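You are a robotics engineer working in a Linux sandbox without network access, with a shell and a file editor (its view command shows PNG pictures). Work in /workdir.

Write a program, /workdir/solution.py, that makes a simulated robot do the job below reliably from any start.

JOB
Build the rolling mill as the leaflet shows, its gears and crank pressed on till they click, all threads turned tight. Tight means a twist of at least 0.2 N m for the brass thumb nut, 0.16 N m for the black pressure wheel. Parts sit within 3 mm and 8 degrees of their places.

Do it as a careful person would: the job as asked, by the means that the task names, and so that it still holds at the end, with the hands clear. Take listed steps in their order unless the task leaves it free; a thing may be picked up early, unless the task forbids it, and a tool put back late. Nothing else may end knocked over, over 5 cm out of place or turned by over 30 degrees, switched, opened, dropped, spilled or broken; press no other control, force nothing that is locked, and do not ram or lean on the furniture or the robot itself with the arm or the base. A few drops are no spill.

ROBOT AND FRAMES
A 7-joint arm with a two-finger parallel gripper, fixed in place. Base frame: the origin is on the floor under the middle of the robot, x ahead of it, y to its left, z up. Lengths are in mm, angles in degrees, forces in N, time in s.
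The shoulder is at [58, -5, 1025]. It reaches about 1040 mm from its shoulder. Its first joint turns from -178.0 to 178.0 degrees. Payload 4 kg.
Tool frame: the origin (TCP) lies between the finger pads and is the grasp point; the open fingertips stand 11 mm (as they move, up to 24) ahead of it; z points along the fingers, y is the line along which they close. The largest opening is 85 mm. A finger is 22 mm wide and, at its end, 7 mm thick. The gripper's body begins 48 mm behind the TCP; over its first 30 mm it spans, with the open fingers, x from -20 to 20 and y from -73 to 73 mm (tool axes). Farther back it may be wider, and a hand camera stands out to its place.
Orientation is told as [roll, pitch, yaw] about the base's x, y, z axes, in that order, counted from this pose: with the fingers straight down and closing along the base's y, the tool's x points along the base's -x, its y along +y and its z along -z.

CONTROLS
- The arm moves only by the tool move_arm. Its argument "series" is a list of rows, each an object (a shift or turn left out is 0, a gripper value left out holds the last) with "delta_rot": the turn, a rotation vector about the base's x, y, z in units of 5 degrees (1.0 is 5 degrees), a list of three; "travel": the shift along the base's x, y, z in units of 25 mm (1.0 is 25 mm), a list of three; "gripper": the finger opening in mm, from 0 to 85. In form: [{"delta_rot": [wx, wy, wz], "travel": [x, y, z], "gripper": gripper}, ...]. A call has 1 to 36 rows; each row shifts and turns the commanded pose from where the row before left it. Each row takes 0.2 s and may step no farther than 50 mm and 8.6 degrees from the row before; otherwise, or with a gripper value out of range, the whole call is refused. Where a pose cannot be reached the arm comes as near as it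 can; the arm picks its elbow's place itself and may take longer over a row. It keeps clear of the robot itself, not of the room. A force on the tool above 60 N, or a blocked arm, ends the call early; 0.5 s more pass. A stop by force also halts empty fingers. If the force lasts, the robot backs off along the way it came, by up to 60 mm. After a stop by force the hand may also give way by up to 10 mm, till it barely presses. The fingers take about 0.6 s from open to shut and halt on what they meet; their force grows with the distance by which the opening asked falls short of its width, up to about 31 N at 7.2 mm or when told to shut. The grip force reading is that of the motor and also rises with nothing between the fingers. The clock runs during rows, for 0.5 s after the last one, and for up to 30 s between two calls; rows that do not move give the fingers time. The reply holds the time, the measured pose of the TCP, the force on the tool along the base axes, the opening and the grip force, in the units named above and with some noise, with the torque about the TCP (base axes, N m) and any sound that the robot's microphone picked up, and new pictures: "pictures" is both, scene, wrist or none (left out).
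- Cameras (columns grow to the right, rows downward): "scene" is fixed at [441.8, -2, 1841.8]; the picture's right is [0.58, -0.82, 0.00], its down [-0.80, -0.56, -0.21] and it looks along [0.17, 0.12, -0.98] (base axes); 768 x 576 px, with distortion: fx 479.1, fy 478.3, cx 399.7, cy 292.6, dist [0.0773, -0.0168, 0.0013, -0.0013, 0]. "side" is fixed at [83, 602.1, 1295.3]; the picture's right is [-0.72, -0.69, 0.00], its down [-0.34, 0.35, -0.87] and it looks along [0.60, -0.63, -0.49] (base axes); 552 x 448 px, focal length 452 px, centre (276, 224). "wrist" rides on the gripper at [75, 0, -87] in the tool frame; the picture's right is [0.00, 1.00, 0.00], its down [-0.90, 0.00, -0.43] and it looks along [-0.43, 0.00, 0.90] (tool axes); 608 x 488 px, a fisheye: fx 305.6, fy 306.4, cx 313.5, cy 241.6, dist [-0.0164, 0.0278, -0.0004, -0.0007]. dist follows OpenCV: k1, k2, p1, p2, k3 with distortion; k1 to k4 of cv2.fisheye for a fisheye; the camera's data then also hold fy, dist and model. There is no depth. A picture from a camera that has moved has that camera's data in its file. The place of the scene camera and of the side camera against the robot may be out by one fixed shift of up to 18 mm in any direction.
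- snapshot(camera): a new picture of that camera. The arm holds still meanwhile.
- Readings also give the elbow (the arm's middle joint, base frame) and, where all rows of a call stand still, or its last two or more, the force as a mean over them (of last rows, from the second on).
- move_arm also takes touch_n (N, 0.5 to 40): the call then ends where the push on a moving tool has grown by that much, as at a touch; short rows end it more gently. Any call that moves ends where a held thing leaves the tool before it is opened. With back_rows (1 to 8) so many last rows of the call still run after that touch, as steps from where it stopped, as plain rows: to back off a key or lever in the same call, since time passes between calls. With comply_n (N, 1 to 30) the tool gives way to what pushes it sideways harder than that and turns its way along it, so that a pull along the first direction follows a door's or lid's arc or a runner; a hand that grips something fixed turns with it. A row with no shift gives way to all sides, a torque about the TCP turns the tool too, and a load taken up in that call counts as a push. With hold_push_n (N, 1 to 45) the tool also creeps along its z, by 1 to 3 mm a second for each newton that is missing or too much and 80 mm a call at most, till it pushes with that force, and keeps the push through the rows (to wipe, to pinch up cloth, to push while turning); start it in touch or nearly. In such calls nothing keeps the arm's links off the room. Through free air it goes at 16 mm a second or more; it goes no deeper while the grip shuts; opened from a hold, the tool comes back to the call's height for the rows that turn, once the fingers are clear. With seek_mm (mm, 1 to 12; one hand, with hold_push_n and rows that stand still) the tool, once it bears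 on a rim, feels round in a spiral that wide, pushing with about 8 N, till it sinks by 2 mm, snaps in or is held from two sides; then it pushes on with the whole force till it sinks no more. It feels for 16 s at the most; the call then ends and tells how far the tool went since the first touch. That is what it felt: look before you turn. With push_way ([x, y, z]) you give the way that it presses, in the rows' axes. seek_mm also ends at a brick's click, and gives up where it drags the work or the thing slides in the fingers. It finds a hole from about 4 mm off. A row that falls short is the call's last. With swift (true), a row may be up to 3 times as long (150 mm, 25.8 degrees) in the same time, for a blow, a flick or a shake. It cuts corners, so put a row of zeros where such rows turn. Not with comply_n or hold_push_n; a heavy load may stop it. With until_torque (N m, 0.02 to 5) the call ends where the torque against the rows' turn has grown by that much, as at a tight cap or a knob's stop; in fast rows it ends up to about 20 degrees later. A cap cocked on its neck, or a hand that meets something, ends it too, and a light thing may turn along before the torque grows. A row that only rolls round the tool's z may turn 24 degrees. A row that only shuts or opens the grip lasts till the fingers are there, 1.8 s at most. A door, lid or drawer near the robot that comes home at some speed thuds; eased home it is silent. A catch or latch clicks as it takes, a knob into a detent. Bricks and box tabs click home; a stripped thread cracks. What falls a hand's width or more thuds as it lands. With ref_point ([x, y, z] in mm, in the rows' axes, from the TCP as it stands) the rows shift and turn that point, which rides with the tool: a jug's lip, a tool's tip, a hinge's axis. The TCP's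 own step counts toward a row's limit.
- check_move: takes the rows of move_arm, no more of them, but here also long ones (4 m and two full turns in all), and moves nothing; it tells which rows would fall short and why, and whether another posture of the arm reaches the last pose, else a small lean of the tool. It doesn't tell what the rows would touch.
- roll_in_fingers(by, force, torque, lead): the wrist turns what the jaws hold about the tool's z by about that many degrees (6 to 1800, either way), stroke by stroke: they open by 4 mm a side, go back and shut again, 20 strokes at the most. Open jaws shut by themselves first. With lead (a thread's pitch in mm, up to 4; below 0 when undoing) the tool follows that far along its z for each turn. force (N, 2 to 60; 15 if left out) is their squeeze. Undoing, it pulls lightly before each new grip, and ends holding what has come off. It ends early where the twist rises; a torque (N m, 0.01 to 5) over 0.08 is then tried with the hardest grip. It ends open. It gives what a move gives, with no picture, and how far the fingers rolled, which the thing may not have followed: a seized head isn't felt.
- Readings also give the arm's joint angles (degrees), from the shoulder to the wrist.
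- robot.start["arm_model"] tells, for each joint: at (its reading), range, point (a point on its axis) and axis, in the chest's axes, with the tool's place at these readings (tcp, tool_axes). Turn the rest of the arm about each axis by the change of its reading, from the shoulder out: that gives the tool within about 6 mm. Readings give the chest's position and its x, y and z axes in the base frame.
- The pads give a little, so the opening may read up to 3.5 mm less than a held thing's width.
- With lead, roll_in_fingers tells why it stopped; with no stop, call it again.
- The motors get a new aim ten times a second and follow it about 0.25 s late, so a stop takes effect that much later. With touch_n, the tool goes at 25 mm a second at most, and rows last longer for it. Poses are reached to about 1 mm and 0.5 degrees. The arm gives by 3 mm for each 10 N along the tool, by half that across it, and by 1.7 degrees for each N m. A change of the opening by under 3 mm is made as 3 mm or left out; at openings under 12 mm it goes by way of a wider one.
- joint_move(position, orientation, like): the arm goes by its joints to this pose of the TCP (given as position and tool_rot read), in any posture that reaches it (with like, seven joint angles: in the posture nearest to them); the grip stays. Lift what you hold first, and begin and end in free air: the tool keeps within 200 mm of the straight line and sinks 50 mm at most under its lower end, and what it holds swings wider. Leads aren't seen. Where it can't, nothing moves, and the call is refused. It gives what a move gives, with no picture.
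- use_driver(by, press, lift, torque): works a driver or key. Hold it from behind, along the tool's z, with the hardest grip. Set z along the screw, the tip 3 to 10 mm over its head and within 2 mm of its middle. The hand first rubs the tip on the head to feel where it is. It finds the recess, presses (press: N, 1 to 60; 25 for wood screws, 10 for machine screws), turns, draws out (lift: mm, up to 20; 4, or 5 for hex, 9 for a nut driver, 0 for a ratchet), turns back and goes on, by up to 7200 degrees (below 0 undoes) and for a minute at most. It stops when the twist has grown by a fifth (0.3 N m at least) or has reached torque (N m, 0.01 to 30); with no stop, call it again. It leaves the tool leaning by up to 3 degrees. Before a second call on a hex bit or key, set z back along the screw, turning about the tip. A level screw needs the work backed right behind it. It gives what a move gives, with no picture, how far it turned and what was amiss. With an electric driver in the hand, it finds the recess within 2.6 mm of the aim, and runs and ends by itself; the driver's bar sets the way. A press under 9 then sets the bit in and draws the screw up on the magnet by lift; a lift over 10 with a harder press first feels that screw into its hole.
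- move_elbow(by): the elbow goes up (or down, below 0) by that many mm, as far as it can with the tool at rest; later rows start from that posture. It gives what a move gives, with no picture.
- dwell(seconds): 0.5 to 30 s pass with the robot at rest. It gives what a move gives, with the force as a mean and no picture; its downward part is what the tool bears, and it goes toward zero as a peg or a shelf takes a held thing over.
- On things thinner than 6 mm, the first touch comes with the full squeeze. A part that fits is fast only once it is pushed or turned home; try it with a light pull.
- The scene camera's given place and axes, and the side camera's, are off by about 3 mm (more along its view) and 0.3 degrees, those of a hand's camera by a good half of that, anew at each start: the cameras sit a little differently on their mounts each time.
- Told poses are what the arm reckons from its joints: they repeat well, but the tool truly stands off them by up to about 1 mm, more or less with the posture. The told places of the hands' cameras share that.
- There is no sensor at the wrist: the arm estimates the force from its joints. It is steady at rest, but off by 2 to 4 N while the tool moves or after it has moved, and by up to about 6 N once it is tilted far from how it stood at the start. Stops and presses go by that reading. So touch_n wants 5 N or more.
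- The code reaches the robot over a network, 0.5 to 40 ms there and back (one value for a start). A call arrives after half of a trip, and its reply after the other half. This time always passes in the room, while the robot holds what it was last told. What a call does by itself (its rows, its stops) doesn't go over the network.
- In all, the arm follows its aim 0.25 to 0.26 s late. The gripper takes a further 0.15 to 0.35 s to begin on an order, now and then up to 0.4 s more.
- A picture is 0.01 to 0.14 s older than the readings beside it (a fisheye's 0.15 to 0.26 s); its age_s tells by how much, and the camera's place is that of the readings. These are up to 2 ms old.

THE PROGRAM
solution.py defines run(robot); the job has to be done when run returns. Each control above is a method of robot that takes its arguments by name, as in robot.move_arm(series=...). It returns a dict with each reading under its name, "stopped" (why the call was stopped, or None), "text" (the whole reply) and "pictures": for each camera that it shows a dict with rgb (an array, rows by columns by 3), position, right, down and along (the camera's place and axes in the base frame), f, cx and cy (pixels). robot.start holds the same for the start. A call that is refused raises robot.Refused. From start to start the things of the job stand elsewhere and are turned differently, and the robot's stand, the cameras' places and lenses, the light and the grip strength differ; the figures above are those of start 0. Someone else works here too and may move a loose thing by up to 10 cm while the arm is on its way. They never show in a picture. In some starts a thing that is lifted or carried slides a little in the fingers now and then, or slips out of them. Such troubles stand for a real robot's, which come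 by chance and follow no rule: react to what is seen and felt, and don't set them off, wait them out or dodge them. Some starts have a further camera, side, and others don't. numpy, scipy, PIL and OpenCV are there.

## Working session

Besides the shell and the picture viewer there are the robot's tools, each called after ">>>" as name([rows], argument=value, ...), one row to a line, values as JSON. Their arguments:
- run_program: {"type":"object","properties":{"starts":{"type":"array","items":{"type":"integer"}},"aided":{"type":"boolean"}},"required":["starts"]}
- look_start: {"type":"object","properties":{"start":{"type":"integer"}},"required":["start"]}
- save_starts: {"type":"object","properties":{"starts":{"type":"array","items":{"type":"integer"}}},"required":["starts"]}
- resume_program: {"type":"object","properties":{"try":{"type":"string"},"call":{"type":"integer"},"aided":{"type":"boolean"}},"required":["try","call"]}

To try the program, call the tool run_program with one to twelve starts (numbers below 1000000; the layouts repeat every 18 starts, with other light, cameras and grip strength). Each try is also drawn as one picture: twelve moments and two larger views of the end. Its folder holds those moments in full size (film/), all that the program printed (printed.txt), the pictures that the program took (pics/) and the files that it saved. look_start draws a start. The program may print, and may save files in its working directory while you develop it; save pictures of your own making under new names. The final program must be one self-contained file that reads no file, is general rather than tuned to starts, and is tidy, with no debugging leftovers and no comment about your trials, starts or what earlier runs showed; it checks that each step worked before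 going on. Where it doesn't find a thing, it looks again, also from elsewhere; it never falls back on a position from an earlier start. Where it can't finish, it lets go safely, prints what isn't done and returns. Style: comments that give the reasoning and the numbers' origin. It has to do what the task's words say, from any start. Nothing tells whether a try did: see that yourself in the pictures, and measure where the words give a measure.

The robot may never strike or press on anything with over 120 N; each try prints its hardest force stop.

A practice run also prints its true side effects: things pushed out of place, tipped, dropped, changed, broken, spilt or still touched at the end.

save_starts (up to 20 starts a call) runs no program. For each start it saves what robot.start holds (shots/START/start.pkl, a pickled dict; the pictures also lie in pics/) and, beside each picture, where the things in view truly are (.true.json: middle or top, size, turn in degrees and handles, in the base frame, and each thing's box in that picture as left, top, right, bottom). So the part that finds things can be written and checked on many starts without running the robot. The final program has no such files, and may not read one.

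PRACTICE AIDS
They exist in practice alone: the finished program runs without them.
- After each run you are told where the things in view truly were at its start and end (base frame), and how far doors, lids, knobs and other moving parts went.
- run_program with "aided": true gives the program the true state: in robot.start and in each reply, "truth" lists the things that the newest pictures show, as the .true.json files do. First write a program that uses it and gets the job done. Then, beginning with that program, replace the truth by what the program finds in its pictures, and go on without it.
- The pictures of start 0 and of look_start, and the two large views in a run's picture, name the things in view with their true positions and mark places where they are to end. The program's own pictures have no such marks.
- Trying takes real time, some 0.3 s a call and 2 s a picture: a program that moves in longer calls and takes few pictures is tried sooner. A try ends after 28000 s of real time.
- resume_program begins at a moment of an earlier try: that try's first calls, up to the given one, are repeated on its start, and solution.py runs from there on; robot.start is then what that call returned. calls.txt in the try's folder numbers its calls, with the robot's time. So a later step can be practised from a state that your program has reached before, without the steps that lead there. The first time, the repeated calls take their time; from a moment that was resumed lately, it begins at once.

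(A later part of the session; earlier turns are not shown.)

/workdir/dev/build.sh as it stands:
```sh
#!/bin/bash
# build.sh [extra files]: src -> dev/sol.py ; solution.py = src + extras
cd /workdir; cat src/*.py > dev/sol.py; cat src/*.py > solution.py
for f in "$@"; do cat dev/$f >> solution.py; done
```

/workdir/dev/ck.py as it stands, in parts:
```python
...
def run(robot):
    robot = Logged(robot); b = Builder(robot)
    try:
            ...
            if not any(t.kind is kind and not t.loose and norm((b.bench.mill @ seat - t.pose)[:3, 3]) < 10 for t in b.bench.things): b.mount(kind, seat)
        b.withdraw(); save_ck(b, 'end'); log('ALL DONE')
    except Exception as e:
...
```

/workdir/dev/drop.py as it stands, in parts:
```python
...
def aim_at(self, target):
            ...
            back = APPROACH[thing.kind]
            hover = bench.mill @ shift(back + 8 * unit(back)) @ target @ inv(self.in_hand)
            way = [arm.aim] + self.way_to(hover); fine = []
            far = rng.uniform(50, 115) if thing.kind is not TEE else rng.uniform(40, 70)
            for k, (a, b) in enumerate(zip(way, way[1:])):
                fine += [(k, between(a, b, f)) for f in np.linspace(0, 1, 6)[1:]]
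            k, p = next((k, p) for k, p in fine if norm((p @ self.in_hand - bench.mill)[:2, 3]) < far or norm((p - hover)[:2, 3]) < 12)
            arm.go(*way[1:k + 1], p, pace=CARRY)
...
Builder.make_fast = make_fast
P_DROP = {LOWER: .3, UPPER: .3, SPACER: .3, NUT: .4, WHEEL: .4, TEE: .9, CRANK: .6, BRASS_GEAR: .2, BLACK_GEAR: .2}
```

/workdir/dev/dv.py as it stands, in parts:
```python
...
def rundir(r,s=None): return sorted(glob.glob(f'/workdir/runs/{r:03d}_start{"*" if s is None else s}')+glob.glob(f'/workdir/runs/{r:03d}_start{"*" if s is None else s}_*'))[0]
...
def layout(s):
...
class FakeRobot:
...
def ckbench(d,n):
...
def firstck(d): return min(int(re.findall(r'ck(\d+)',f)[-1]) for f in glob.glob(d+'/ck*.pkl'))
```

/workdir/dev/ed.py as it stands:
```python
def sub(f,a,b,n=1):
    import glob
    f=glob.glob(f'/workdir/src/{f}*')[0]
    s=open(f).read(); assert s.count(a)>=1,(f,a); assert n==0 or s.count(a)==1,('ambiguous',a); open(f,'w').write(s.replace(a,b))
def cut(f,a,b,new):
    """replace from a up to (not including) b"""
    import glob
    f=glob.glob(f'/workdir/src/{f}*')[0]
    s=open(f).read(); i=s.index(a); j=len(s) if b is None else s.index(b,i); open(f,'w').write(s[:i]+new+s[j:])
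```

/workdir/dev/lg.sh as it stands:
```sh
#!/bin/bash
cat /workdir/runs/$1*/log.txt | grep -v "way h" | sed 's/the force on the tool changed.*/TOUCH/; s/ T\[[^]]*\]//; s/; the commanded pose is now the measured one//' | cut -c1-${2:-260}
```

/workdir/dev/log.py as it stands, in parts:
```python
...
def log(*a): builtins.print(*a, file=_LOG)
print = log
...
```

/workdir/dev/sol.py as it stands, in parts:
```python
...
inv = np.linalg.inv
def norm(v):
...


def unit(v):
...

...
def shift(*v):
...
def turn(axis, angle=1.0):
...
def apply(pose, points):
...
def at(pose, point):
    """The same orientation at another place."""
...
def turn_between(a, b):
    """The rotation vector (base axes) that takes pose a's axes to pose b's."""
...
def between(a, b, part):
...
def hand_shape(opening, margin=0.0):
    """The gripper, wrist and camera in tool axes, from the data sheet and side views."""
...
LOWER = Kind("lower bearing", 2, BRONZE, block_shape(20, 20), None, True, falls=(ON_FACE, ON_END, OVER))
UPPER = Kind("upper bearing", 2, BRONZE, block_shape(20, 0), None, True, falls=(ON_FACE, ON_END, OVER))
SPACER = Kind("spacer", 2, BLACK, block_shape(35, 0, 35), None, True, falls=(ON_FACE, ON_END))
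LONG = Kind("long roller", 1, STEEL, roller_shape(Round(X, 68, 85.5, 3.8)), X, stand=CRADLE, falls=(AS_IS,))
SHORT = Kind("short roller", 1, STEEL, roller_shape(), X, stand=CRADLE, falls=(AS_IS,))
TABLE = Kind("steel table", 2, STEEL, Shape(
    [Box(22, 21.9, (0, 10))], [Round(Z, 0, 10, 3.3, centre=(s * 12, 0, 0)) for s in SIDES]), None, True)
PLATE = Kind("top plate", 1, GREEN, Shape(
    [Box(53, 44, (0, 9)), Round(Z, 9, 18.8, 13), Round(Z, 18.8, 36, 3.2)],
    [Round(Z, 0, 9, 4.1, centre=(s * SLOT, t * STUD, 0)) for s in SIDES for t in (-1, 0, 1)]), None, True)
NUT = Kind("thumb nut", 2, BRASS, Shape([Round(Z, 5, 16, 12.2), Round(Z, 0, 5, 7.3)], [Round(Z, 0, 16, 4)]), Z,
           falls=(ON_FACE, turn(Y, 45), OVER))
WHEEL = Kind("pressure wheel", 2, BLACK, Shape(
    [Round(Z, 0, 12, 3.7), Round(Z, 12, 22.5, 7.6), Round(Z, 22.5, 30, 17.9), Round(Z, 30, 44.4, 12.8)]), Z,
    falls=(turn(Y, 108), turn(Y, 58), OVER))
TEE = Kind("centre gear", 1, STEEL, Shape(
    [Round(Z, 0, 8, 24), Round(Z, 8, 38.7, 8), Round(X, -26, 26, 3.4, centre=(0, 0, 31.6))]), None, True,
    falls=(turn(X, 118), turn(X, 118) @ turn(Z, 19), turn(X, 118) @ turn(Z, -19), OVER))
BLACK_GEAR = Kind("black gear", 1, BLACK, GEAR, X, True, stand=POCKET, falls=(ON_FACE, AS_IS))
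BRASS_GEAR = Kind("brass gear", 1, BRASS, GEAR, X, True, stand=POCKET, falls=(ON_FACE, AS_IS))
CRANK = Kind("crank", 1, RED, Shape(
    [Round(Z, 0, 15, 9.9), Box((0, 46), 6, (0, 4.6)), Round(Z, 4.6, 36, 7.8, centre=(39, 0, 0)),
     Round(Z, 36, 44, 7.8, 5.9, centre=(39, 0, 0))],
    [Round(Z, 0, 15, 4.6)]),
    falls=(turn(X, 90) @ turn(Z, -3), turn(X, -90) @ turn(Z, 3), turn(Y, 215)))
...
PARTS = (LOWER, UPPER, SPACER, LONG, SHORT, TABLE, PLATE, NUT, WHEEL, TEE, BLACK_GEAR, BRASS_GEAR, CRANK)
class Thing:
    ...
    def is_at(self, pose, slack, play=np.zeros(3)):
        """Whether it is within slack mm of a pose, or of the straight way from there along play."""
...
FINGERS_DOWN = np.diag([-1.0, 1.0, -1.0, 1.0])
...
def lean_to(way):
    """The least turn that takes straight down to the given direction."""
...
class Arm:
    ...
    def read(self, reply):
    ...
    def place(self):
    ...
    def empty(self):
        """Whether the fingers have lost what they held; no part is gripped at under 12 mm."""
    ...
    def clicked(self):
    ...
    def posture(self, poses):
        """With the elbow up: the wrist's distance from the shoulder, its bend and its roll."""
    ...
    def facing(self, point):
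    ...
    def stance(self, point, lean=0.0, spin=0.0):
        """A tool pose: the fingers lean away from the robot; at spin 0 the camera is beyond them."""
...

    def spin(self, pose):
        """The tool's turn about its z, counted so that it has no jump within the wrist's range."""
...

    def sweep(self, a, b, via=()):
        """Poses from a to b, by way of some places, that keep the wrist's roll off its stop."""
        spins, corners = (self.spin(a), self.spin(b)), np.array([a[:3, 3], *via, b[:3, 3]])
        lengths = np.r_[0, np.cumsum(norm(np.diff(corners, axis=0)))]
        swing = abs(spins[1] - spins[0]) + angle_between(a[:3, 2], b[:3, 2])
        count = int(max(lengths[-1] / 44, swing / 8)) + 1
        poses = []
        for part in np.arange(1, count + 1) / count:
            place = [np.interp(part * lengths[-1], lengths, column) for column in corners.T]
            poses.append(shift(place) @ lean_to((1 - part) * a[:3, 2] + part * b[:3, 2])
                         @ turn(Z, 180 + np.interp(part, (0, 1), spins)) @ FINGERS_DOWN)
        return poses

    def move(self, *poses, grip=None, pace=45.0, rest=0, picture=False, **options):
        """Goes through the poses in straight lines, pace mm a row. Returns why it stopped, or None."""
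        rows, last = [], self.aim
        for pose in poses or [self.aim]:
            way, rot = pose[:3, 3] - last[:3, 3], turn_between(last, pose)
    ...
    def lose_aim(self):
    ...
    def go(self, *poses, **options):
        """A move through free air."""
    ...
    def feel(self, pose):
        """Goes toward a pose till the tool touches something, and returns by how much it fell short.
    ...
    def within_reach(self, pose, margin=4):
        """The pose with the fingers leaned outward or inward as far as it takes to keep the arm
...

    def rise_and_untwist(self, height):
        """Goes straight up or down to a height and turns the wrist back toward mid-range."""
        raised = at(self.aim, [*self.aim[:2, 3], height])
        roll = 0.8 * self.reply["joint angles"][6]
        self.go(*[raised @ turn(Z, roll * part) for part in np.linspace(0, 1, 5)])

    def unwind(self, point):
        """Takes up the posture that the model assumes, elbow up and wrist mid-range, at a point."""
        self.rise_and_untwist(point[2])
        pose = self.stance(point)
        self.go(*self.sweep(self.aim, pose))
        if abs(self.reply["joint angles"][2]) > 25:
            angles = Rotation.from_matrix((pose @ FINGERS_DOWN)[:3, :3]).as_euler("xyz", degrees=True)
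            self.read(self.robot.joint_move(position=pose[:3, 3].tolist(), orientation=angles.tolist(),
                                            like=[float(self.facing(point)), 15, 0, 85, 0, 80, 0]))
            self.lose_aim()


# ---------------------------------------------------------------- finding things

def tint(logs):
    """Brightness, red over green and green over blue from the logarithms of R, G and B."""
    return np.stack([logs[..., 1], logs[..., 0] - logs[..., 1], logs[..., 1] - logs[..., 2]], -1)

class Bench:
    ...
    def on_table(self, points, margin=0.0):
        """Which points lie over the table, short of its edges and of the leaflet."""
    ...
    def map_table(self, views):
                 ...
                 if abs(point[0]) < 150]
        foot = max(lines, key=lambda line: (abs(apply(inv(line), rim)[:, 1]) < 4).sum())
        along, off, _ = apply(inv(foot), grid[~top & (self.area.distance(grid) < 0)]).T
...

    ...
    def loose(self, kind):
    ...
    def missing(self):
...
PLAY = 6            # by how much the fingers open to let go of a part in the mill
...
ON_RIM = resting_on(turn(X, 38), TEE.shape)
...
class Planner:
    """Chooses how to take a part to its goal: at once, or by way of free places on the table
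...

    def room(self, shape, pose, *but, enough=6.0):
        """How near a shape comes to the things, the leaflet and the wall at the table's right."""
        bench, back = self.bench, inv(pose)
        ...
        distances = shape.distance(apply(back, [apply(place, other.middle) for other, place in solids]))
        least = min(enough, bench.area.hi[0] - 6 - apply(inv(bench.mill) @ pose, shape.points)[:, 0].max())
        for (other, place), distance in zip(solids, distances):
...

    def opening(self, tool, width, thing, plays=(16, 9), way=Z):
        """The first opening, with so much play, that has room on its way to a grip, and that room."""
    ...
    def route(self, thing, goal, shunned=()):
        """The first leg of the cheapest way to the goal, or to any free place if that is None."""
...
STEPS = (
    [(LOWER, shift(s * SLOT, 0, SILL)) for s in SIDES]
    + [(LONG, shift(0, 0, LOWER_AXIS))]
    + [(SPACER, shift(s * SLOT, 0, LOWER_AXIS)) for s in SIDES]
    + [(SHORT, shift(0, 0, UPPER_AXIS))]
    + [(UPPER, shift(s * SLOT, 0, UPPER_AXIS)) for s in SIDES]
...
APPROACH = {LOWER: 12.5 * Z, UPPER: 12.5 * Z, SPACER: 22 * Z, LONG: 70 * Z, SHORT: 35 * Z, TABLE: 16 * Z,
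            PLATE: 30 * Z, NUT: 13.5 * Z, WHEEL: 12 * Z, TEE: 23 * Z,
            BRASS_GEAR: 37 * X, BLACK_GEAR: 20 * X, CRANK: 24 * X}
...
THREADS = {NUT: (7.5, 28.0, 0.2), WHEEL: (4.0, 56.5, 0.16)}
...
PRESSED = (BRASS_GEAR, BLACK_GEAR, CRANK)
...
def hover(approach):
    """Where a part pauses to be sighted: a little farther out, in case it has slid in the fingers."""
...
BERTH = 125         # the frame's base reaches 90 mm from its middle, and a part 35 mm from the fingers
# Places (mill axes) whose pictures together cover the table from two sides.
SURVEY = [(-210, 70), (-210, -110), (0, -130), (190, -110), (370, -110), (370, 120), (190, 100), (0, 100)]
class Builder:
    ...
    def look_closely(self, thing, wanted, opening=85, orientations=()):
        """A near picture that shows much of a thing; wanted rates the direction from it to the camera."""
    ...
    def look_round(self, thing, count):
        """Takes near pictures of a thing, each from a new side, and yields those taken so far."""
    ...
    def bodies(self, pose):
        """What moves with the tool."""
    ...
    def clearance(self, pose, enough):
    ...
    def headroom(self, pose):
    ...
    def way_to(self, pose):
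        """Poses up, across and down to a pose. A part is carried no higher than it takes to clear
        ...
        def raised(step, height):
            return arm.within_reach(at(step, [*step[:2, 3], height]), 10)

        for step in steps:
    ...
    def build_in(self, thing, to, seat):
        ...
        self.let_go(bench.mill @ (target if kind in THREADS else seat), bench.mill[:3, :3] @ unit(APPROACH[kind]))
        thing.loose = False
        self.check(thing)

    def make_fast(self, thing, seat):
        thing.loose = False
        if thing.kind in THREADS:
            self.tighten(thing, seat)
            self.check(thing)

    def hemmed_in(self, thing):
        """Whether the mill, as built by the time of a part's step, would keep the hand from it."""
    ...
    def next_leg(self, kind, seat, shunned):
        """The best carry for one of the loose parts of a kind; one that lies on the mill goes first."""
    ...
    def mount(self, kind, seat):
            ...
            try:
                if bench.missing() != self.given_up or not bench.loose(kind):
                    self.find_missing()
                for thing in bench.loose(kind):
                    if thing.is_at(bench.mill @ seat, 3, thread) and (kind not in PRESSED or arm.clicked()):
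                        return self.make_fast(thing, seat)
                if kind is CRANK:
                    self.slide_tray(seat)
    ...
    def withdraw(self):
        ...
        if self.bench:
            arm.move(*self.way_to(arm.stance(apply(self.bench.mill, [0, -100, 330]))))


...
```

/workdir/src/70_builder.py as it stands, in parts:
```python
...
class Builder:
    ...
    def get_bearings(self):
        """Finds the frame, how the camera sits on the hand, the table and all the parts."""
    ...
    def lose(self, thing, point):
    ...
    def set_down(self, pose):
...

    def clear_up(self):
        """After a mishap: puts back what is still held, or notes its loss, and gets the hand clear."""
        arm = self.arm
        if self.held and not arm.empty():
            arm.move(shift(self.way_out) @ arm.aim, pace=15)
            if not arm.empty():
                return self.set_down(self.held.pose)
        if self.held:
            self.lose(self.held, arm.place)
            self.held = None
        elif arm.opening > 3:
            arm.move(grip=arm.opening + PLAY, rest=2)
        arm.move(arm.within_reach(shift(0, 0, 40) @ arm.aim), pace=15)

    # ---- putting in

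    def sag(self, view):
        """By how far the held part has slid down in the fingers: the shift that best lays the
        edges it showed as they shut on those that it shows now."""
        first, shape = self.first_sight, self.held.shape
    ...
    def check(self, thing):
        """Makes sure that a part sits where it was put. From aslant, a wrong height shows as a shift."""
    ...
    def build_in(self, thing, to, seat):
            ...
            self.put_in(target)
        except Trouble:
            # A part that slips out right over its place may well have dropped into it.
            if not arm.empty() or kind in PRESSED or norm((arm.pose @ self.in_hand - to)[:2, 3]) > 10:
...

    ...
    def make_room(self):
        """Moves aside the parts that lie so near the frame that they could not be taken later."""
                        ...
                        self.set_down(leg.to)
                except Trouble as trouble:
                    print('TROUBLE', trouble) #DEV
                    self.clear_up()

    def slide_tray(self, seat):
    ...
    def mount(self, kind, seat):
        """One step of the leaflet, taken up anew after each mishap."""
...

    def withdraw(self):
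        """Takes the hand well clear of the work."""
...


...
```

```bash
cd /workdir; dev/lg.sh 025_start0 330
```

```text
  view 1
  #1 t4 move n17 p[428.8 -286.4 1070.1] F[-0.3 1.5 -0.3] o85.2 g0.0 j[2 75 0 84 -34] 
  #2 t7 move n10 p[480.5 49.2 1069.8] F[-1.2 0.8 0.2] o85.2 g0.1 j[-24 83 7 81 -6] 
--- flip 12
  #3 t11 move n14 p[629.8 66.6 1030.4] F[-3.5 2.5 0.3] o85.2 g0.1 j[-56 140 1 -92 46] 
  #4 t13 move n5 p[628.6 67.1 1029.8] F[-1.5 1.2 0.7] o85.2 g0.1 j[-72 125 -54 -48 67] 
  #5 t16 move n8 p[529.4 55.9 1029.8] F[1.3 1.4 0.8] o85.2 g0.1 j[-80 79 -136 -91 144] 
  #6 t18 move n5 p[500.8 248.2 1000.5] F[-0.2 0.3 -0.9] o85.2 g0.1 j[-78 75 -132 -90 144] 
--- back
  #7 t22 move n18 p[500.7 248.6 1070.5] F[0.1 1.5 0.0] o85.2 g0.1 j[-54 65 -152 -91 44] 
  #8 t39 join position=[480.0 50.0 1070.0] orientation=[0.0 0.0 -173.21] like=[6.79 15.0 0.0 85.0 0.0 80.0 0.0] p[480.1 49.5 1070.3] F[-0.4 1.6 -0.5] o85.2 g0.2 j[2 84 -1 81 1] 
--- flip 25
  #9 t45 move n16 p[629.5 68.2 1029.5] F[-1.9 2.6 0.1] o85.2 g0.1 j[-60 140 1 -92 50] 
  #10 t47 move n5 p[629.0 68.2 1029.3] F[-1.1 2.9 0.7] o85.2 g0.1 j[-79 124 -59 -62 72] 
  #11 t49 move n8 p[530.1 56.8 1030.2] F[0.3 0.3 -0.6] o85.2 g0.0 j[-86 78 -132 -94 141] 
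  #12 t51 move n5 p[501.0 249.6 999.7] F[-1.4 0.2 -0.1] o85.2 g0.0 j[-82 75 -128 -93 142] 
--- back
  #13 t56 move n18 p[500.5 250.7 1068.8] F[0.7 0.6 -0.8] o85.2 g0.0 j[-58 65 -149 -92 44] 
  #14 t68 join position=[480.0 50.0 1070.0] orientation=[0.0 0.0 -173.21] like=[6.79 15.0 0.0 85.0 0.0 80.0 0.0] p[480.7 50.2 1069.5] F[0.5 1.3 -0.4] o85.2 g0.0 j[0 84 0 81 0] 
--- flip -12
  #15 t73 move n14 p[628.3 67.6 1031.2] F[-2.9 4.1 -0.2] o85.2 g0.1 j[82 143 4 -93 -72] 
  #16 t75 move n5 p[628.7 67.5 1030.8] F[-1.5 1.4 0.0] o85.2 g0.0 j[95 128 62 -65 -81] 
  #17 t77 move n8 p[529.3 55.1 1030.9] F[-0.2 1.6 -0.2] o85.2 g0.1 j[93 82 132 -98 -137] 
  #18 t79 move n5 p[500.1 248.6 1000.7] F[-0.2 -0.1 -0.9] o85.2 g0.2 j[89 78 128 -97 -139] 
--- back
  #19 t84 move n18 p[499.6 249.3 1070.3] F[-0.9 0.2 -0.4] o85.2 g0.1 j[66 68 147 -95 -44] 
  #20 t98 join position=[480.0 50.0 1070.0] orientation=[0.0 0.0 -173.21] like=[6.79 15.0 0.0 85.0 0.0 80.0 0.0] p[480.0 50.2 1069.7] F[-0.2 0.0 -0.5] o85.2 g0.0 j[2 84 0 81 0] 
```

```bash
cd /workdir/dev; cat > e1.py <<'E'
from ed import *
cut('40','    def rise_and_untwist',None,'''    def rise_and_untwist(self, height):
        """Goes straight up or down to a height and turns the wrist back toward mid-range."""
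        raised = self.within_reach(at(self.aim, [*self.aim[:2, 3], height]))
        roll = 0.8 * self.reply["joint angles"][6]
        self.move(*[raised @ turn(Z, roll * part) for part in np.linspace(0, 1, 5)])

    def contorted(self, twist=70):
        """Whether the wrist is bent backward or the upper arm is twisted by more than so much."""
        angles = self.reply["joint angles"]
        return angles[5] < 0 or abs(angles[2]) > twist

    def unwind(self, point):
        """Takes up the posture that the model assumes, elbow up and wrist mid-range, at a point."""
        self.rise_and_untwist(point[2])
        pose = self.stance(point)
        self.move(*self.sweep(self.aim, pose))
        # A move by the joints swings wide, so it is only begun high up.
        if self.contorted(25) and self.place[2] > point[2] - 30:
            angles = Rotation.from_matrix((pose @ FINGERS_DOWN)[:3, :3]).as_euler("xyz", degrees=True)
            self.read(self.robot.joint_move(position=pose[:3, 3].tolist(), orientation=angles.tolist(),
                                            like=[float(self.facing(point)), 15, 0, 85, 0, 80, 0]))
            self.lose_aim()
''')
sub('70','''            try:
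                if bench.missing() != self.given_up''','''            try:
                if arm.contorted():
                    arm.unwind(apply(bench.mill, PARKING))
                if bench.missing() != self.given_up''')
sub('70','''apply(self.bench.mill, [0, -100, 330])''','apply(self.bench.mill, PARKING)')
sub('70','''# Places (mill axes) whose''','''PARKING = [0, -110, 340]    # in front of the mill, and higher than the leaflet
# Places (mill axes) whose''')
E
python3 e1.py; ./build.sh log.py ck.py
cat > tw.py <<'E'
from dv import *
import sys,time
def audit(b,way):
    A=b.arm;W=[A.aim]+way;F=[between(p,q,f) for p,q in zip(W,W[1:]) for f in (.33,.67,1)]
    cl=[b.clearance(p,10) for p in F];sp,be,ro=A.posture(np.array(F))
    hr=min(b.headroom(p) for p in F)
    r=dict(cl=min(cl),slack=(A.upper+A.fore-sp).min(),bmax=be.max(),bmin=be.min(),roll=abs(ro).max(),span=sp.min(),hr=hr)
    bad=r['cl']<min(3,cl[-1]-1,b.clearance(A.aim,10)-1) or r['slack']<3.5 or r['bmax']>113.5 or r['bmin']<11 or r['roll']>145 or r['span']<265 or hr<5
    return (' '.join(f'{k}={v:.0f}' for k,v in r.items())+f' at{np.argmin(cl)}/{len(cl)}') if bad else ''
def carry(b,kind,seat,out):
    A,B,P=b.arm,b.bench,b.planner
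    for n in range(5):
        leg=b.next_leg(kind,seat,[])
        if not leg.grip: out.append(f'NONE {kind.name}');return
        t=leg.thing;t.pose=leg.pose;A.aim=A.within_reach(shift(0,0,30)@leg.pose@leg.grip.pose);A.opening=leg.grip.width;b.held=t;b.in_hand=inv(leg.grip.pose)
        to=shift(hover(B.mill[:3,:3]@APPROACH[kind]) if leg.last else 20*Z)@leg.to@leg.grip.pose
        t0=time.time();way=b.way_to(to);t0=time.time()-t0;r=audit(b,way);b.held=None
        if r or t0>3 or leg.cost>9 or leg.grip.rough: out.append(f'[{kind.name} {leg.cost:.1f} {"R"*leg.grip.rough}{"" if leg.last else "via"} {r} {t0:.1f}s]')
        t.pose=leg.to
        if kind is TEE and np.isclose(t.pose[2,2],ON_RIM[2,2]): t.pose=shift(*t.pose[:2,3],B.level)
        if leg.last: t.pose=B.mill@seat;t.loose=False;return
    out.append(f'LOOP {kind.name}')
if __name__=='__main__':
  for s in eval(sys.argv[1]):
    b=Builder(FakeRobot(s));B=b.bench=layout(s);A=b.arm;P=b.planner=Planner(A,B);out=[]
    B.stands=[(t.kind.stand,t.pose) for t in B.things if t.kind.stand]
    for t in B.things:
        if t.kind in PARTS and norm(t.middle-B.mill[:3,3])<140 and b.hemmed_in(t):
            l=P.route(t,None);out.append(f'ROOM {t.kind.name} {l.cost:.1f}')
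            if l.grip: t.pose=l.to
    for kind,seat in STEPS: carry(b,kind,seat,out)
    print(s,' '.join(out),flush=True)
E
export OMP_NUM_THREADS=1 OPENBLAS_NUM_THREADS=1; (timeout 560 python3 tw.py "range(0,9)" > /tmp/a.txt 2>&1 &  timeout 560 python3 tw.py "range(9,18)" > /tmp/b.txt 2>&1; wait); cat /tmp/a.txt /tmp/b.txt
```

```text
0 [steel table 12.4 via  0.0s] [centre gear 16.5 via  0.0s] [crank 16.6 via cl=0 slack=21 bmax=88 bmin=65 roll=53 span=651 hr=20 at0/42 0.0s] [crank 11.4   0.0s]
1 [upper bearing 10.7 via  0.0s] [steel table 10.3 via  0.0s] [crank 11.8 via  0.0s] [crank 6.8  cl=10 slack=24 bmax=101 bmin=68 roll=107 span=690 hr=2 at0/69 0.1s]
2 [centre gear 11.7   0.2s] [crank 12.6 via  0.1s] [crank 7.5  cl=10 slack=11 bmax=104 bmin=75 roll=119 span=667 hr=2 at0/54 0.1s]
3 [steel table 13.1 via  0.0s] [crank 13.6 via  0.0s] [crank 7.5  cl=10 slack=9 bmax=103 bmin=54 roll=102 span=672 hr=2 at0/42 0.0s]
4 [crank 10.5  cl=5 slack=15 bmax=109 bmin=68 roll=140 span=568 hr=1 at53/54 0.1s]
5 ROOM pressure wheel 7.5 [steel table 12.3 via  0.0s] [top plate 17.8 via  0.1s] [crank 14.2 via  0.1s] [crank 9.1   0.1s]
6 [crank 9.3  cl=10 slack=25 bmax=100 bmin=57 roll=134 span=517 hr=2 at0/123 0.1s]
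7 [crank 13.1 via  0.0s]
8 [steel table 12.5 via  0.0s] [crank 12.1 via  0.0s] [crank 7.4  cl=10 slack=10 bmax=104 bmin=77 roll=117 span=675 hr=2 at0/54 0.1s]
9 [spacer 11.5 via  0.0s] [steel table 9.1   0.2s] [pressure wheel 18.5 via  0.0s] [centre gear 15.4 via  0.0s] [crank 14.0 via  0.0s] [crank 9.7   0.0s]
10 [crank 9.7  cl=10 slack=14 bmax=106 bmin=31 roll=133 span=470 hr=1 at0/135 0.1s]
11 [steel table 12.8 via  0.0s] [centre gear 13.6 via  0.0s] [crank 14.0 via  0.0s] [crank 9.4   0.1s]
12 [spacer 11.3 via  0.0s] [crank 9.5   0.1s]
13 [steel table 10.6 via  0.0s] [crank 7.8  cl=10 slack=24 bmax=102 bmin=39 roll=118 span=603 hr=2 at0/42 0.0s]
14 [crank 6.7  cl=10 slack=24 bmax=102 bmin=44 roll=91 span=687 hr=2 at0/66 0.1s]
15 [crank 11.4 via  0.0s] [crank 6.8  cl=7 slack=48 bmax=83 bmin=76 roll=111 span=634 hr=2 at71/72 0.0s]
16 [pressure wheel 12.5 via  0.0s] [crank 7.4  cl=10 slack=94 bmax=73 bmin=53 roll=122 span=468 hr=2 at0/42 0.0s]
17 [steel table 11.7 via  0.0s] [pressure wheel 9.5   0.1s] [crank 14.1 via  0.0s] [crank 9.0   0.1s]
```

```bash
cd /workdir/dev; cat > tf.py <<'E'
from tw import *
rng=np.random.default_rng(1)
names=sys.argv[1].split(',') if len(sys.argv)>1 else None
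N=int(sys.argv[2]) if len(sys.argv)>2 else 6
runs=[(23,19),(23,18),(22,7),(22,12),(20,5),(22,15),(24,78),(20,9)]
for kind in PARTS:
    if names and kind.name.split()[0] not in names: continue
    step=min(k for k,(kk,_) in enumerate(STEPS) if kk is kind)
    for ri,rest in enumerate(kind.rests):
        if ri==0: continue
        print(kind.name,ri);t0=time.time()
        for i in range(N):
            r,s=runs[(i+ri*3)%len(runs)];d=rundir(r,s);b=Builder(FakeRobot(s%18));B=b.bench=ckbench(d,firstck(d));P=b.planner=Planner(b.arm,B);out=[]
            for kk,seat in STEPS[:step]:
                t=B.loose(kk)[0];t.pose=B.mill@seat;t.loose=False
            t=B.loose(kind)[0];p0=apply(inv(B.mill),t.middle)*[1,1,0];B.things=[x for x in B.things if x is t or x not in B.loose(kind)]
            while True:
                p=p0*rng.uniform(0.2,1)*(len(sys.argv)<4)+rng.normal(0,50,3)*[1,1,0]
                t.pose=B.mill@shift(p)@turn(Z,rng.uniform(0,360))@rest
                if B.on_table(apply(t.pose,t.shape.points)).all() and P.room(t.shape,t.pose,t)>1: break
            carry(b,kind,STEPS[step][1],out);print('   ',s%18,p[:2].round(),' '.join(out).replace(kind.name+' ',''),flush=True)
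E
export OMP_NUM_THREADS=1 OPENBLAS_NUM_THREADS=1; (timeout 560 python3 tf.py crank,brass,black,centre 5 > /tmp/a.txt 2>&1 &  timeout 560 python3 tf.py lower,spacer,thumb,pressure 4 > /tmp/b.txt 2>&1; wait); cat /tmp/a.txt /tmp/b.txt | sed 's/ *0\.[0-9]s//g'
```

```text
centre gear 1
    12 [227.  97.] [10.0 via]
    5 [110. -38.] 
    15 [287.  95.] [12.2 via]
    6 [330. -43.] 
    9 [236. 175.] 
centre gear 2
    6 [ 369. -138.] 
    9 [326. 210.] [11.6 via]
    1 [206.  98.] 
    0 [191.  44.] [12.8 via]
    7 [302. 107.] 
centre gear 3
    0 [382.  67.] [16.4 via]
    7 [229. 139.] 
    12 [163.  19.] 
    5 [ 246. -160.] [9.4 via]
    15 [110.  19.] 
centre gear 4
    5 [ 97. -30.] [14.9 via cl=2 slack=11 bmax=99 bmin=80 roll=112 span=573 hr=20 at0/81]
    15 [219. 117.] [13.3 via]
    6 [ 335. -123.] [13.6 via]
    9 [347. 215.] NONE centre gear
    1 [250. 126.] [13.4 via]
black gear 1
    12 [115.   5.] [9.2]
    5 [120. -49.] [10.2]
    15 [228.  21.] 
    6 [302. -64.] [10.8]
    9 [172. -87.] [14.2 via] [9.5]
black gear 2
    6 [ 95. -58.] 
    9 [  54. -114.] 
    1 [  97. -207.] 
    0 [179. -81.] 
    7 [ 135. -111.] 
brass gear 1
    12 [108. -10.] [9.1]
    5 [ -3. -84.] [16.7 via cl=0 slack=53 bmax=46 bmin=20 roll=79 span=424 hr=20 at1/33] [9.3]
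    15 [111.  14.] [9.3]
    6 [116.   3.] [9.7]
    9 [100. -15.] [11.1  cl=1 slack=10 bmax=103 bmin=89 roll=126 span=680 hr=30 at0/60]
brass gear 2
    6 [ 91. -52.] 
    9 [78. -0.] 
    1 [ -21. -111.] 
    0 [119. -85.] 
    7 [152.  84.] 
crank 1
    12 [ 44. -71.] [20.8 via] [15.8 via] [7.5  cl=7 slack=144 bmax=75 bmin=43 roll=116 span=582 hr=2 at65/66]
    5 [185. -42.] [18.5 via] [10.2]
    15 [  40. -122.] [15.2 via] [6.8  cl=7 slack=101 bmax=83 bmin=40 roll=108 span=611 hr=2 at65/66]
    6 [ 227. -124.] [16.3 via] [7.6  cl=10 slack=24 bmax=100 bmin=46 roll=117 span=618 hr=2 at0/66]
    9 [216.  67.] [23.0 via] [17.3 via] [9.2]
crank 2
    6 [ 249. -101.] [15.1 via] [6.8  cl=10 slack=24 bmax=100 bmin=54 roll=110 span=644 hr=2 at0/42]
    9 [151.  53.] [18.9 via cl=10 slack=158 bmax=52 bmin=15 roll=154 span=550 hr=20 at0/72] [9.0]
    1 [207. 125.] [15.0 via] [6.8  cl=10 slack=23 bmax=101 bmin=55 roll=109 span=645 hr=2 at0/42]
    0 [88. 42.] [26.5 via] [22.4 via] [12.4]
    7 [111. -64.] [18.8 via] [9.1]
crank 3
    0 [104. -16.] [31.1 via] [26.4 via] [18.3 via] [9.8]
    7 [  30. -108.] [26.1 via] [17.4 via cl=-0 slack=187 bmax=72 bmin=30 roll=106 span=475 hr=20 at17/63]
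    12 [  1. -91.] [25.1 via] [15.3 via] [6.7  cl=7 slack=60 bmax=75 bmin=53 roll=103 span=590 hr=2 at44/45]
    5 [261. -64.] [27.4 via] [18.4 via] [9.4]
    15 [ 302. -109.] [28.2 via] [23.4 via cl=10 slack=260 bmax=61 bmin=17 roll=157 span=368 hr=20 at0/75] [15.2 via] [6.9  cl=4 slack=99 bmax=83 bmin=46 roll=105 span=627 hr=2 at0/66]
lower bearing 1
    12 [ -57. -120.] [17.9 via] [12.6 via]
    5 [-286.    5.] [19.7 via] [12.8 via]
    15 [-81.  53.] [14.8 via]
    6 [-107.  -41.] [19.6 via] [12.8 via]
lower bearing 2
    6 [-134.  -43.] [16.9 via] [12.2 via]
    9 [-19. -72.] [0.2 Rvia] [13.3 via cl=10 slack=36 bmax=90 bmin=18 roll=161 span=504 hr=20 at0/60]
    1 [-37. -84.] [14.4 via]
    0 [-28. -84.] [0.5 Rvia] [13.3 via]
lower bearing 3
    0 [  14. -183.] [21.2 via] [15.9 via cl=10 slack=162 bmax=55 bmin=17 roll=158 span=302 hr=20 at0/66]
    7 [ -94. -152.] [18.5 via] [10.0]
    12 [-128. -100.] [33.1 via] [21.3 via cl=-23 slack=10 bmax=106 bmin=57 roll=124 span=583 hr=20 at30/102] [12.2 via]
    5 [-282.   34.] [21.5 via] [15.4 via cl=10 slack=44 bmax=62 bmin=18 roll=175 span=328 hr=20 at0/69]
spacer 1
    12 [ 172. -169.] [13.5 via]
    5 [-126.   91.] [17.8 via] [13.3 via]
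    15 [-252. -113.] [13.7 via]
    6 [ -49. -130.] [17.5 via] [12.5 via]
spacer 2
    6 [-146.  -46.] [16.4 via] [12.2 via]
    9 [-160.   80.] [13.5 via] [8.3  cl=10 slack=46 bmax=86 bmin=18 roll=179 span=407 hr=39 at0/63]
    1 [-168.  148.] [16.6 via] [12.4 via]
    0 [-114.  -72.] [15.1 via]
thumb nut 1
    12 [-113.  107.] [11.4 via]
    5 [ 58. -86.] [13.7 via]
    15 [-128.  142.] 
    6 [   7. -137.] [12.1 via]
thumb nut 2
    6 [  36. -116.] 
    9 [ 364. -153.] [9.2]
    1 [-170.  -49.] 
    0 [ 297. -107.] 
thumb nut 3
    0 [275. -47.] [17.6 via]
    7 [ 63. 101.] [18.2 via]
    12 [-11.  98.] [19.4 via]
    5 [ 96. -80.] [19.2 via]
pressure wheel 1
    12 [251. 181.] [12.6 via]
    5 [ 133. -188.] [14.6 via]
    15 [224.  11.] [12.8 via]
    6 [235. 156.] [16.5 via]
pressure wheel 2
    6 [116. 105.] 
    9 [106.   7.] [9.5]
    1 [117.  35.] 
    0 [ 151. -174.] 
pressure wheel 3
    0 [117. -55.] [17.7 via] [10.4]
    7 [309. -73.] [17.2 via] [9.8]
    12 [181. 175.] [17.3 via] [9.9]
    5 [  54. -106.] [17.5 via] [10.2]
```

```bash
cd /workdir/dev; cat > e1.py <<'E'
from ed import *
cut('40','    def spin(self, pose):','    def move(self','''    def sweep(self, a, b, via=()):
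        """Poses a row apart from a to b, by way of some places. The more the fingers' lean changes,
        the more upright they pass, and the wrist rolls evenly, so that it keeps off its stop."""
        corners = np.array([a[:3, 3], *via, b[:3, 3]])
        lengths = np.r_[0, np.cumsum(norm(np.diff(corners, axis=0)))]
        rolls, za, zb = self.posture(np.array([a, b]))[2], a[:3, 2], b[:3, 2]
        poses = [a]
        for part in np.linspace(0, 1, 200)[1:-1]:
            place = [np.interp(part * lengths[-1], lengths, column) for column in corners.T]
            way = (1 - part) * za + part * zb - 2 * part * (1 - part) * norm(za - zb) * Z
            pose = self.within_reach(shift(place) @ lean_to(way) @ FINGERS_DOWN, 10)
            pose = pose @ turn(Z, self.posture(pose)[2] - np.interp(part, (0, 1), rolls))
            if norm((pose - poses[-1])[:3, 3]) > 40 or norm(turn_between(poses[-1], pose)) > 7:
                poses.append(pose)
        return poses[1:] + [b]

''')
E
python3 e1.py; grep -n "\.spin(" ../src/*.py; ./build.sh log.py ck.py
export OMP_NUM_THREADS=1 OPENBLAS_NUM_THREADS=1; time (timeout 560 python3 tf.py crank,brass,black,centre 5 > /tmp/a.txt 2>&1 &  timeout 560 python3 tf.py lower,spacer,thumb,pressure 4 > /tmp/b.txt 2>&1; wait); cat /tmp/a.txt /tmp/b.txt | grep "cl=\|NONE\|LOOP\|Error" | sed 's/\[[^]]*hr=2 [^]]*\]//' | grep "cl=\|NONE\|LOOP\|Error"
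```

```text
    5 [ 97. -30.] [14.9 via cl=2 slack=12 bmax=98 bmin=80 roll=112 span=573 hr=20 at0/72 0.2s]
    9 [347. 215.] NONE centre gear
    5 [ -3. -84.] [16.7 via cl=0 slack=53 bmax=46 bmin=21 roll=79 span=444 hr=20 at1/33 0.1s] [9.3   0.1s]
    9 [100. -15.] [11.1  cl=1 slack=10 bmax=103 bmin=89 roll=126 span=680 hr=30 at0/63 0.2s]
    12 [-128. -100.] [33.1 via  0.2s] [21.3 via cl=-23 slack=10 bmax=105 bmin=57 roll=124 span=583 hr=20 at31/108 0.3s] [12.2 via  0.1s]
real	1m22.135s
user	2m39.084s
sys	0m1.340s
```

```bash
cd /workdir/dev; cat > t1.py <<'E'
import tw,sys
from dv import *
_a=tw.audit
def audit(b,way):
    r=_a(b,way)
    if 'cl=-' in r or 'cl=0' in r:
        M=inv(b.bench.mill);print(b.bench.area.hi, apply(M,b.bench.leaflet[:3,3]), apply(M,b.arm.shoulder))
        for p in [b.arm.aim]+way: print((M@p)[:3,3],(M@p)[:3,2],round(b.clearance(p,14)),np.round(b.arm.posture(p)))
    return r
tw.audit=audit
sys.argv=['','lower,spacer,thumb,pressure','4']
src=open('tf.py').read().replace("    step=min(","    if kind is not LOWER: break\n    step=min(")
exec(src)
E
python3 t1.py | tail -46
```

```text
    9 [-19. -72.] [0.2 Rvia  0.1s] [13.3 via  0.1s]
    1 [-37. -84.] [14.4 via  0.2s]
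    0 [-28. -84.] [0.5 Rvia  0.1s] [13.3 via  0.1s]
lower bearing 3
    0 [  14. -183.] [21.2 via  0.1s] [15.9 via  0.3s]
    7 [ -94. -152.] [18.5 via  0.1s] [10.0   0.2s]
[ 498.  342. 1000.] [ 47.84 206.12  -2.94] [  56.53 -520.05  285.32]
[414.51 -81.83  61.51] [ 0.04 -0.08 -1.  ] 2 [ 582.   56. -116.]
[414.51 -81.83  86.6 ] [ 0.04 -0.08 -1.  ] 2 [ 586.   59. -116.]
[414.47 -77.25  86.67] [ 0.04 -0.07 -1.  ] -5 [ 590.   59. -109.]
[414.42 -72.67  86.73] [ 0.04 -0.07 -1.  ] -10 [ 594.   60. -102.]
[414.37 -68.09  86.78] [ 0.03 -0.07 -1.  ] -13 [597.  61. -94.]
[414.33 -63.51  86.8 ] [ 0.03 -0.06 -1.  ] -15 [601.  61. -87.]
[414.28 -58.94  86.82] [ 0.02 -0.06 -1.  ] -18 [605.  62. -80.]
[414.23 -54.36  86.82] [ 0.02 -0.06 -1.  ] -21 [608.  62. -73.]
[414.19 -49.78  86.82] [ 0.02 -0.06 -1.  ] -22 [612.  63. -66.]
[414.14 -45.2   86.82] [ 0.01 -0.05 -1.  ] -22 [616.  64. -58.]
[414.09 -40.63  86.81] [ 0.01 -0.05 -1.  ] -22 [620.  64. -51.]
[414.05 -36.05  86.79] [ 0.   -0.05 -1.  ] -23 [623.  65. -44.]
[414.   -31.47  86.75] [ 0.   -0.05 -1.  ] -22 [627.  65. -37.]
[413.95 -26.89  86.71] [-0.   -0.05 -1.  ] -19 [631.  66. -29.]
[413.91 -22.31  86.66] [-0.01 -0.04 -1.  ] -19 [635.  67. -22.]
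[413.86 -17.74  86.6 ] [-0.01 -0.04 -1.  ] -18 [638.  67. -15.]
[413.81 -13.16  86.54] [-0.01 -0.04 -1.  ] -16 [642.  68.  -8.]
[413.77  -8.58  86.48] [-0.02 -0.04 -1.  ] -11 [646.  69.  -1.]
[413.72  -4.    86.46] [-0.02 -0.03 -1.  ] -6 [650.  69.   7.]
[413.67   0.57  86.52] [-0.03 -0.03 -1.  ] 1 [653.  70.  14.]
[413.63   5.15  86.59] [-0.03 -0.03 -1.  ] 0 [657.  71.  21.]
[413.58   9.73  86.65] [-0.03 -0.03 -1.  ] 1 [661.  72.  28.]
[413.53  14.31 281.7 ] [-0.04 -0.03 -1.  ] 2 [723. 105.  35.]
[413.49  18.89 281.74] [-0.03 -0.01 -1.  ] 1 [722. 104.  42.]
[413.44  23.46 281.78] [-0.03  0.01 -1.  ] 1 [721. 102.  49.]
[413.39  28.04 281.81] [-0.03  0.01 -1.  ] 1 [724. 104.  56.]
[413.35  32.62 281.82] [-0.02  0.03 -1.  ] 3 [723. 102.  64.]
[413.3   37.2  281.82] [-0.02  0.04 -1.  ] 7 [722. 101.  71.]
[413.25  41.78 281.82] [-0.02  0.05 -1.  ] 11 [725. 102.  78.]
[413.21  46.35 281.82] [-0.02  0.06 -1.  ] 14 [724. 101.  85.]
[413.16  50.93 281.79] [-0.01  0.08 -1.  ] 14 [722.  99.  92.]
[413.11  55.51 281.79] [-0.01  0.1  -1.  ] 13 [721.  97. 100.]
[413.07  60.09 281.75] [-0.01  0.1  -0.99] 12 [724.  99. 107.]
[413.02  64.66 281.69] [-0.01  0.12 -0.99] 14 [723.  97. 114.]
[412.97  69.24 281.61] [-0.01  0.13 -0.99] 14 [721.  96. 122.]
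[412.97  70.   266.52] [-0.02  0.12 -0.99] 14 [721.  95. 123.]
[412.97  70.    51.51] [-0.09  0.   -1.  ] 6 [708.  80. 124.]
    12 [-128. -100.] [33.1 via  0.2s] [21.3 via cl=-23 slack=10 bmax=105 bmin=57 roll=124 span=583 hr=20 at31/108 0.3s] [12.2 via  0.1s]
    5 [-282.   34.] [21.5 via  0.1s] [15.4 via  0.4s]
```

```bash
cd /workdir/dev; cat > e1.py <<'E'
from ed import *
sub('60','''    def room(self, shape, pose, *but, enough=6.0):
        """How near a shape comes to the things, the leaflet and the wall at the table's right."""''','''    def wall_gap(self, shape, pose):
        """How near a shape comes to the wall along the table's right edge, which is known to 6 mm."""
        return self.bench.area.hi[0] - 6 - apply(inv(self.bench.mill) @ pose, shape.points)[:, 0].max()

    def room(self, shape, pose, *but, enough=6.0):
        """How near a shape comes to the things, the leaflet and the wall."""''')
sub('60','''min(enough, bench.area.hi[0] - 6 - apply(inv(bench.mill) @ pose, shape.points)[:, 0].max())''','min(enough, self.wall_gap(shape, pose))')
sub('70','''            return arm.within_reach(at(step, [*step[:2, 3], height]), 10)
''','''            step = arm.within_reach(at(step, [*step[:2, 3], height]), 10)
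            wall = min(self.planner.wall_gap(shape, place) for shape, place in self.bodies(step))
            return shift(min(wall - 10, 0) * self.bench.mill[:3, 0]) @ step
''')
E
python3 e1.py; ./build.sh log.py ck.py
export OMP_NUM_THREADS=1 OPENBLAS_NUM_THREADS=1; time (timeout 560 python3 tf.py crank,brass,black,centre 8 > /tmp/a.txt 2>&1 &  timeout 560 python3 tf.py lower,upper,spacer,thumb,pressure 8 > /tmp/b.txt 2>&1; wait); cat /tmp/a.txt /tmp/b.txt | grep "cl=\|NONE\|LOOP\|Error\|^[a-z]" | sed 's/\[[^]]*hr=[12] [^]]*\]//' | grep "cl=\|NONE\|LOOP\|Error\|^[a-z]"
```

```text
centre gear 1
centre gear 2
centre gear 3
centre gear 4
black gear 1
black gear 2
    1 [ 33. -80.] [0.8 Rvia cl=-0 slack=237 bmax=51 bmin=26 roll=92 span=354 hr=20 at0/21 0.1s]
brass gear 1
brass gear 2
crank 1
crank 2
crank 3
lower bearing 1
lower bearing 2
lower bearing 3
upper bearing 1
upper bearing 2
upper bearing 3
spacer 1
spacer 2
thumb nut 1
thumb nut 2
    12 [19. 80.] [0.2 Rvia cl=2 slack=11 bmax=101 bmin=90 roll=3 span=692 hr=20 at0/21 0.1s]
thumb nut 3
pressure wheel 1
pressure wheel 2
pressure wheel 3
real	3m22.045s
user	5m59.420s
sys	0m2.881s
```

```bash
cd /workdir/dev; cat > e1.py <<'E'
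from ed import *
cut('70','    def clear_up(self):','    # ---- putting in','''    def clear_up(self):
        """After a mishap: puts back what is still held, or notes its loss, and gets the hand clear."""
        arm = self.arm
        if self.held and not arm.empty():
            try:
                arm.go(arm.within_reach(shift(self.way_out) @ arm.aim), pace=15)
                return self.set_down(self.held.pose)
            except Trouble:
                # Failing that, it is lowered onto whatever is beneath it.
                if not arm.empty():
                    arm.feel(shift(0, 0, -self.headroom(arm.aim)) @ arm.aim)
        if self.held:
            self.lose(self.held, arm.place)
            self.held = None
        if arm.opening > 3:
            arm.move(grip=arm.opening + PLAY, rest=2)
        arm.move(arm.within_reach(shift(0, 0, 40) @ arm.aim), pace=15)

''')
cut('70','    def withdraw(self):',None,'''    def unseated(self):
        """The steps to do again. The steel tables merely rest on their pegs, where a part that
        slips from the fingers later on can knock them off."""
        steps = []
        for thing in [thing for thing in self.bench.things if thing.kind is TABLE]:
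            try:
                self.check(thing)
            except Trouble:
                steps.append((TABLE, inv(self.bench.mill) @ thing.pose))
        return steps

    def withdraw(self):
        """Takes the hand well clear of the work."""
        if self.bench:
            self.arm.move(*self.way_to(self.arm.stance(apply(self.bench.mill, PARKING))))


def run(robot):
    builder, to_do = Builder(robot), list(STEPS)

    def work():
        while to_do:
            builder.mount(*to_do[0])
            to_do.pop(0)

    try:
        builder.get_bearings()
        builder.make_room()
        work()
        to_do += builder.unseated()
        work()
        print("The mill is built.")
    except (Trouble, robot.Refused) as trouble:
        print(f"Stopped: {trouble}. Not mounted: {', '.join(kind.name for kind, _ in to_do)}.")
        builder.clear_up()
    builder.withdraw()
''')
sub('70','''            except Trouble as trouble:
                print('TROUBLE', trouble) #DEV
                self.clear_up()
        raise''','''            except (Trouble, self.robot.Refused):
                print('TROUBLE', sys.exc_info()[1]) #DEV
                self.clear_up()
        raise''')
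sub('70','''                except Trouble as trouble:
                    print('TROUBLE', trouble) #DEV''','''                except Trouble:
                    print('TROUBLE', sys.exc_info()[1]) #DEV''')
sub('50','''(abs(apply(inv(line), rim)[:, 1]) < 4).sum())''','''(abs(apply(inv(line), rim)[:, 1]) < 4).sum(),
                   default=inv(self.mill) @ self.leaflet)''')
E
python3 e1.py; grep -n "def check" -A14 ../src/70_builder.py | head -5
```

```text
396:    def check(self, thing):
397-        """Makes sure that a part sits where it was put. From aslant, a wrong height shows as a shift."""
398-        bench = self.bench
399-        for views in self.look_round(thing, 3):
400-            pose, edges = fit_pose(views, thing.shape, thing.pose, [2, 2, 0, 0, 0, 4], bench.solids(thing))
```

```bash
cd /workdir/dev; cat > e1.py <<'E'
from ed import *
sub('70','''        thing.loose = False
        self.check(thing)

    def make_fast(self, thing, seat):
        thing.loose = False
        if thing.kind in THREADS:''','''
    def make_fast(self, thing, seat):
        """Ends a step: the part is checked in its place and, if it has a thread, screwed home."""
        thing.loose = False
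        if not thing.examined:
            self.check(thing)
        if thing.kind in THREADS:''')
sub('70','''                for thing in bench.loose(kind):
                    if thing.is_at(bench.mill @ seat, 3, thread) and (kind not in PRESSED or arm.clicked()):
                        return self.make_fast(thing, seat)
''','''                there = [t for t in bench.things if t.kind is kind and t.is_at(bench.mill @ seat, 3, thread)]
                if there and (kind not in PRESSED or arm.clicked()):
                    return self.make_fast(there[0], seat)
''')
E
python3 e1.py
cat > x2.py <<'E'

_put = Builder.put_in
def put_in(self, target):
    _put(self, target)
    if self.held.kind is TEE:
        self.arm.move(rest=15, hold_push_n=30, push_way=[0, 0, -1]); log('TEE PRESSED', self.arm.sounds)
Builder.put_in = put_in
E
python3 - <<'E'
s=open('/workdir/dev/ck.py').read()
s=s.replace("        b.withdraw(); save_ck","        for step in b.unseated(): log('TROUBLE unseated'); b.mount(*step)\n        b.withdraw(); save_ck")
open('/workdir/dev/ck.py','w').write(s)
s=open('/workdir/dev/tw.py').read()
s=s.replace("        t=leg.thing;t.pose=leg.pose;","""        t=leg.thing;t.pose=leg.pose
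        def look(*way,**k):
            r=audit(b,list(way));A.aim=way[-1]
            if r: out.append(f'<{kind.name} look {r}>')
            return type('V',(),dict(eye=apply(A.aim,A.mount[:3,3])))
        A.look=look;tool=leg.pose@leg.grip.pose;op=P.opening(tool,leg.grip.width,t)[0]
        if not hasattr(A,'ini'): A.ini=1;A.aim=A.stance(apply(B.mill,PARKING))
        b.look_closely(t,lambda w:2*w[2],op,[tool])
        near=shift(0,0,apply(t.pose,t.shape.points)[:,2].max()+6-apply(tool,hand_shape(op).corners)[:,2].min())@tool
        r=audit(b,b.way_to(near))
        if r: out.append(f'<{kind.name} near {r}>')
        """).replace("""        if leg.last: t.pose=B.mill@seat;t.loose=False;return""","""        A.aim=A.within_reach(shift(40*(B.mill[:3,:3]@unit(APPROACH[kind]) if leg.last else Z))@leg.to@leg.grip.pose)
        if leg.last: t.pose=B.mill@seat;t.loose=False;next(b.look_round(t,1));return""").replace(" or hr<5"," or hr<0.5")
open('/workdir/dev/tw.py','w').write(s)
E
./build.sh log.py ck.py; export OMP_NUM_THREADS=1 OPENBLAS_NUM_THREADS=1; (timeout 560 python3 tw.py "range(0,9)" > /tmp/a.txt 2>&1 &  timeout 560 python3 tw.py "range(9,18)" > /tmp/b.txt 2>&1; wait); cat /tmp/a.txt /tmp/b.txt | sed 's/\[[^]=]*\]//g'
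```

```text
0   [crank 16.6 via cl=0 slack=23 bmax=88 bmin=65 roll=53 span=651 hr=20 at0/45 0.1s] 
1   
2  
3  
4 
5 ROOM pressure wheel 7.5    
6 
7 
8  
9      
10 
11    
12  
13 
14 
15 
16 
17    
```

```bash
cd /workdir/dev; python3 - <<'E'
s=open('drop.py').read()
s=s.replace("""            hover = bench.mill @ shift(back + 8 * unit(back)) @ target @ inv(self.in_hand)
            way = [arm.aim] + self.way_to(hover); fine = []
            far = rng.uniform(50, 115) if thing.kind is not TEE else rng.uniform(40, 70)
""","""            hov = bench.mill @ shift(hover(back)) @ target @ inv(self.in_hand)
            way = [arm.aim] + self.way_to(hov); fine = []
            far = 75; row = rng.uniform(0, 14)
""").replace("< far or norm((p - hover)[:2, 3]) < 12)","< far or k > row or norm((p - hov)[:2, 3]) < 12)")
s=s.replace("def make_fast(self, thing, seat): thing.loose = False","def make_fast(self, thing, seat): thing.loose = False; thing.examined or self.check(thing)")
s=s[:s.index('P_DROP = {')]+"P_DROP = {LOWER: .25, UPPER: .25, SPACER: .25, NUT: .25, WHEEL: .25, TEE: .7, CRANK: .9, BRASS_GEAR: .4, BLACK_GEAR: .4, TABLE: .15, PLATE: .2, LONG: .15, SHORT: .15}\n"
open('drop.py','w').write(s)
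E
./build.sh log.py ck.py drop.py x2.py; cd ..; df -h . | tail -1
```

```text
/dev/vda        252G  6.6G   75G   9% /
```

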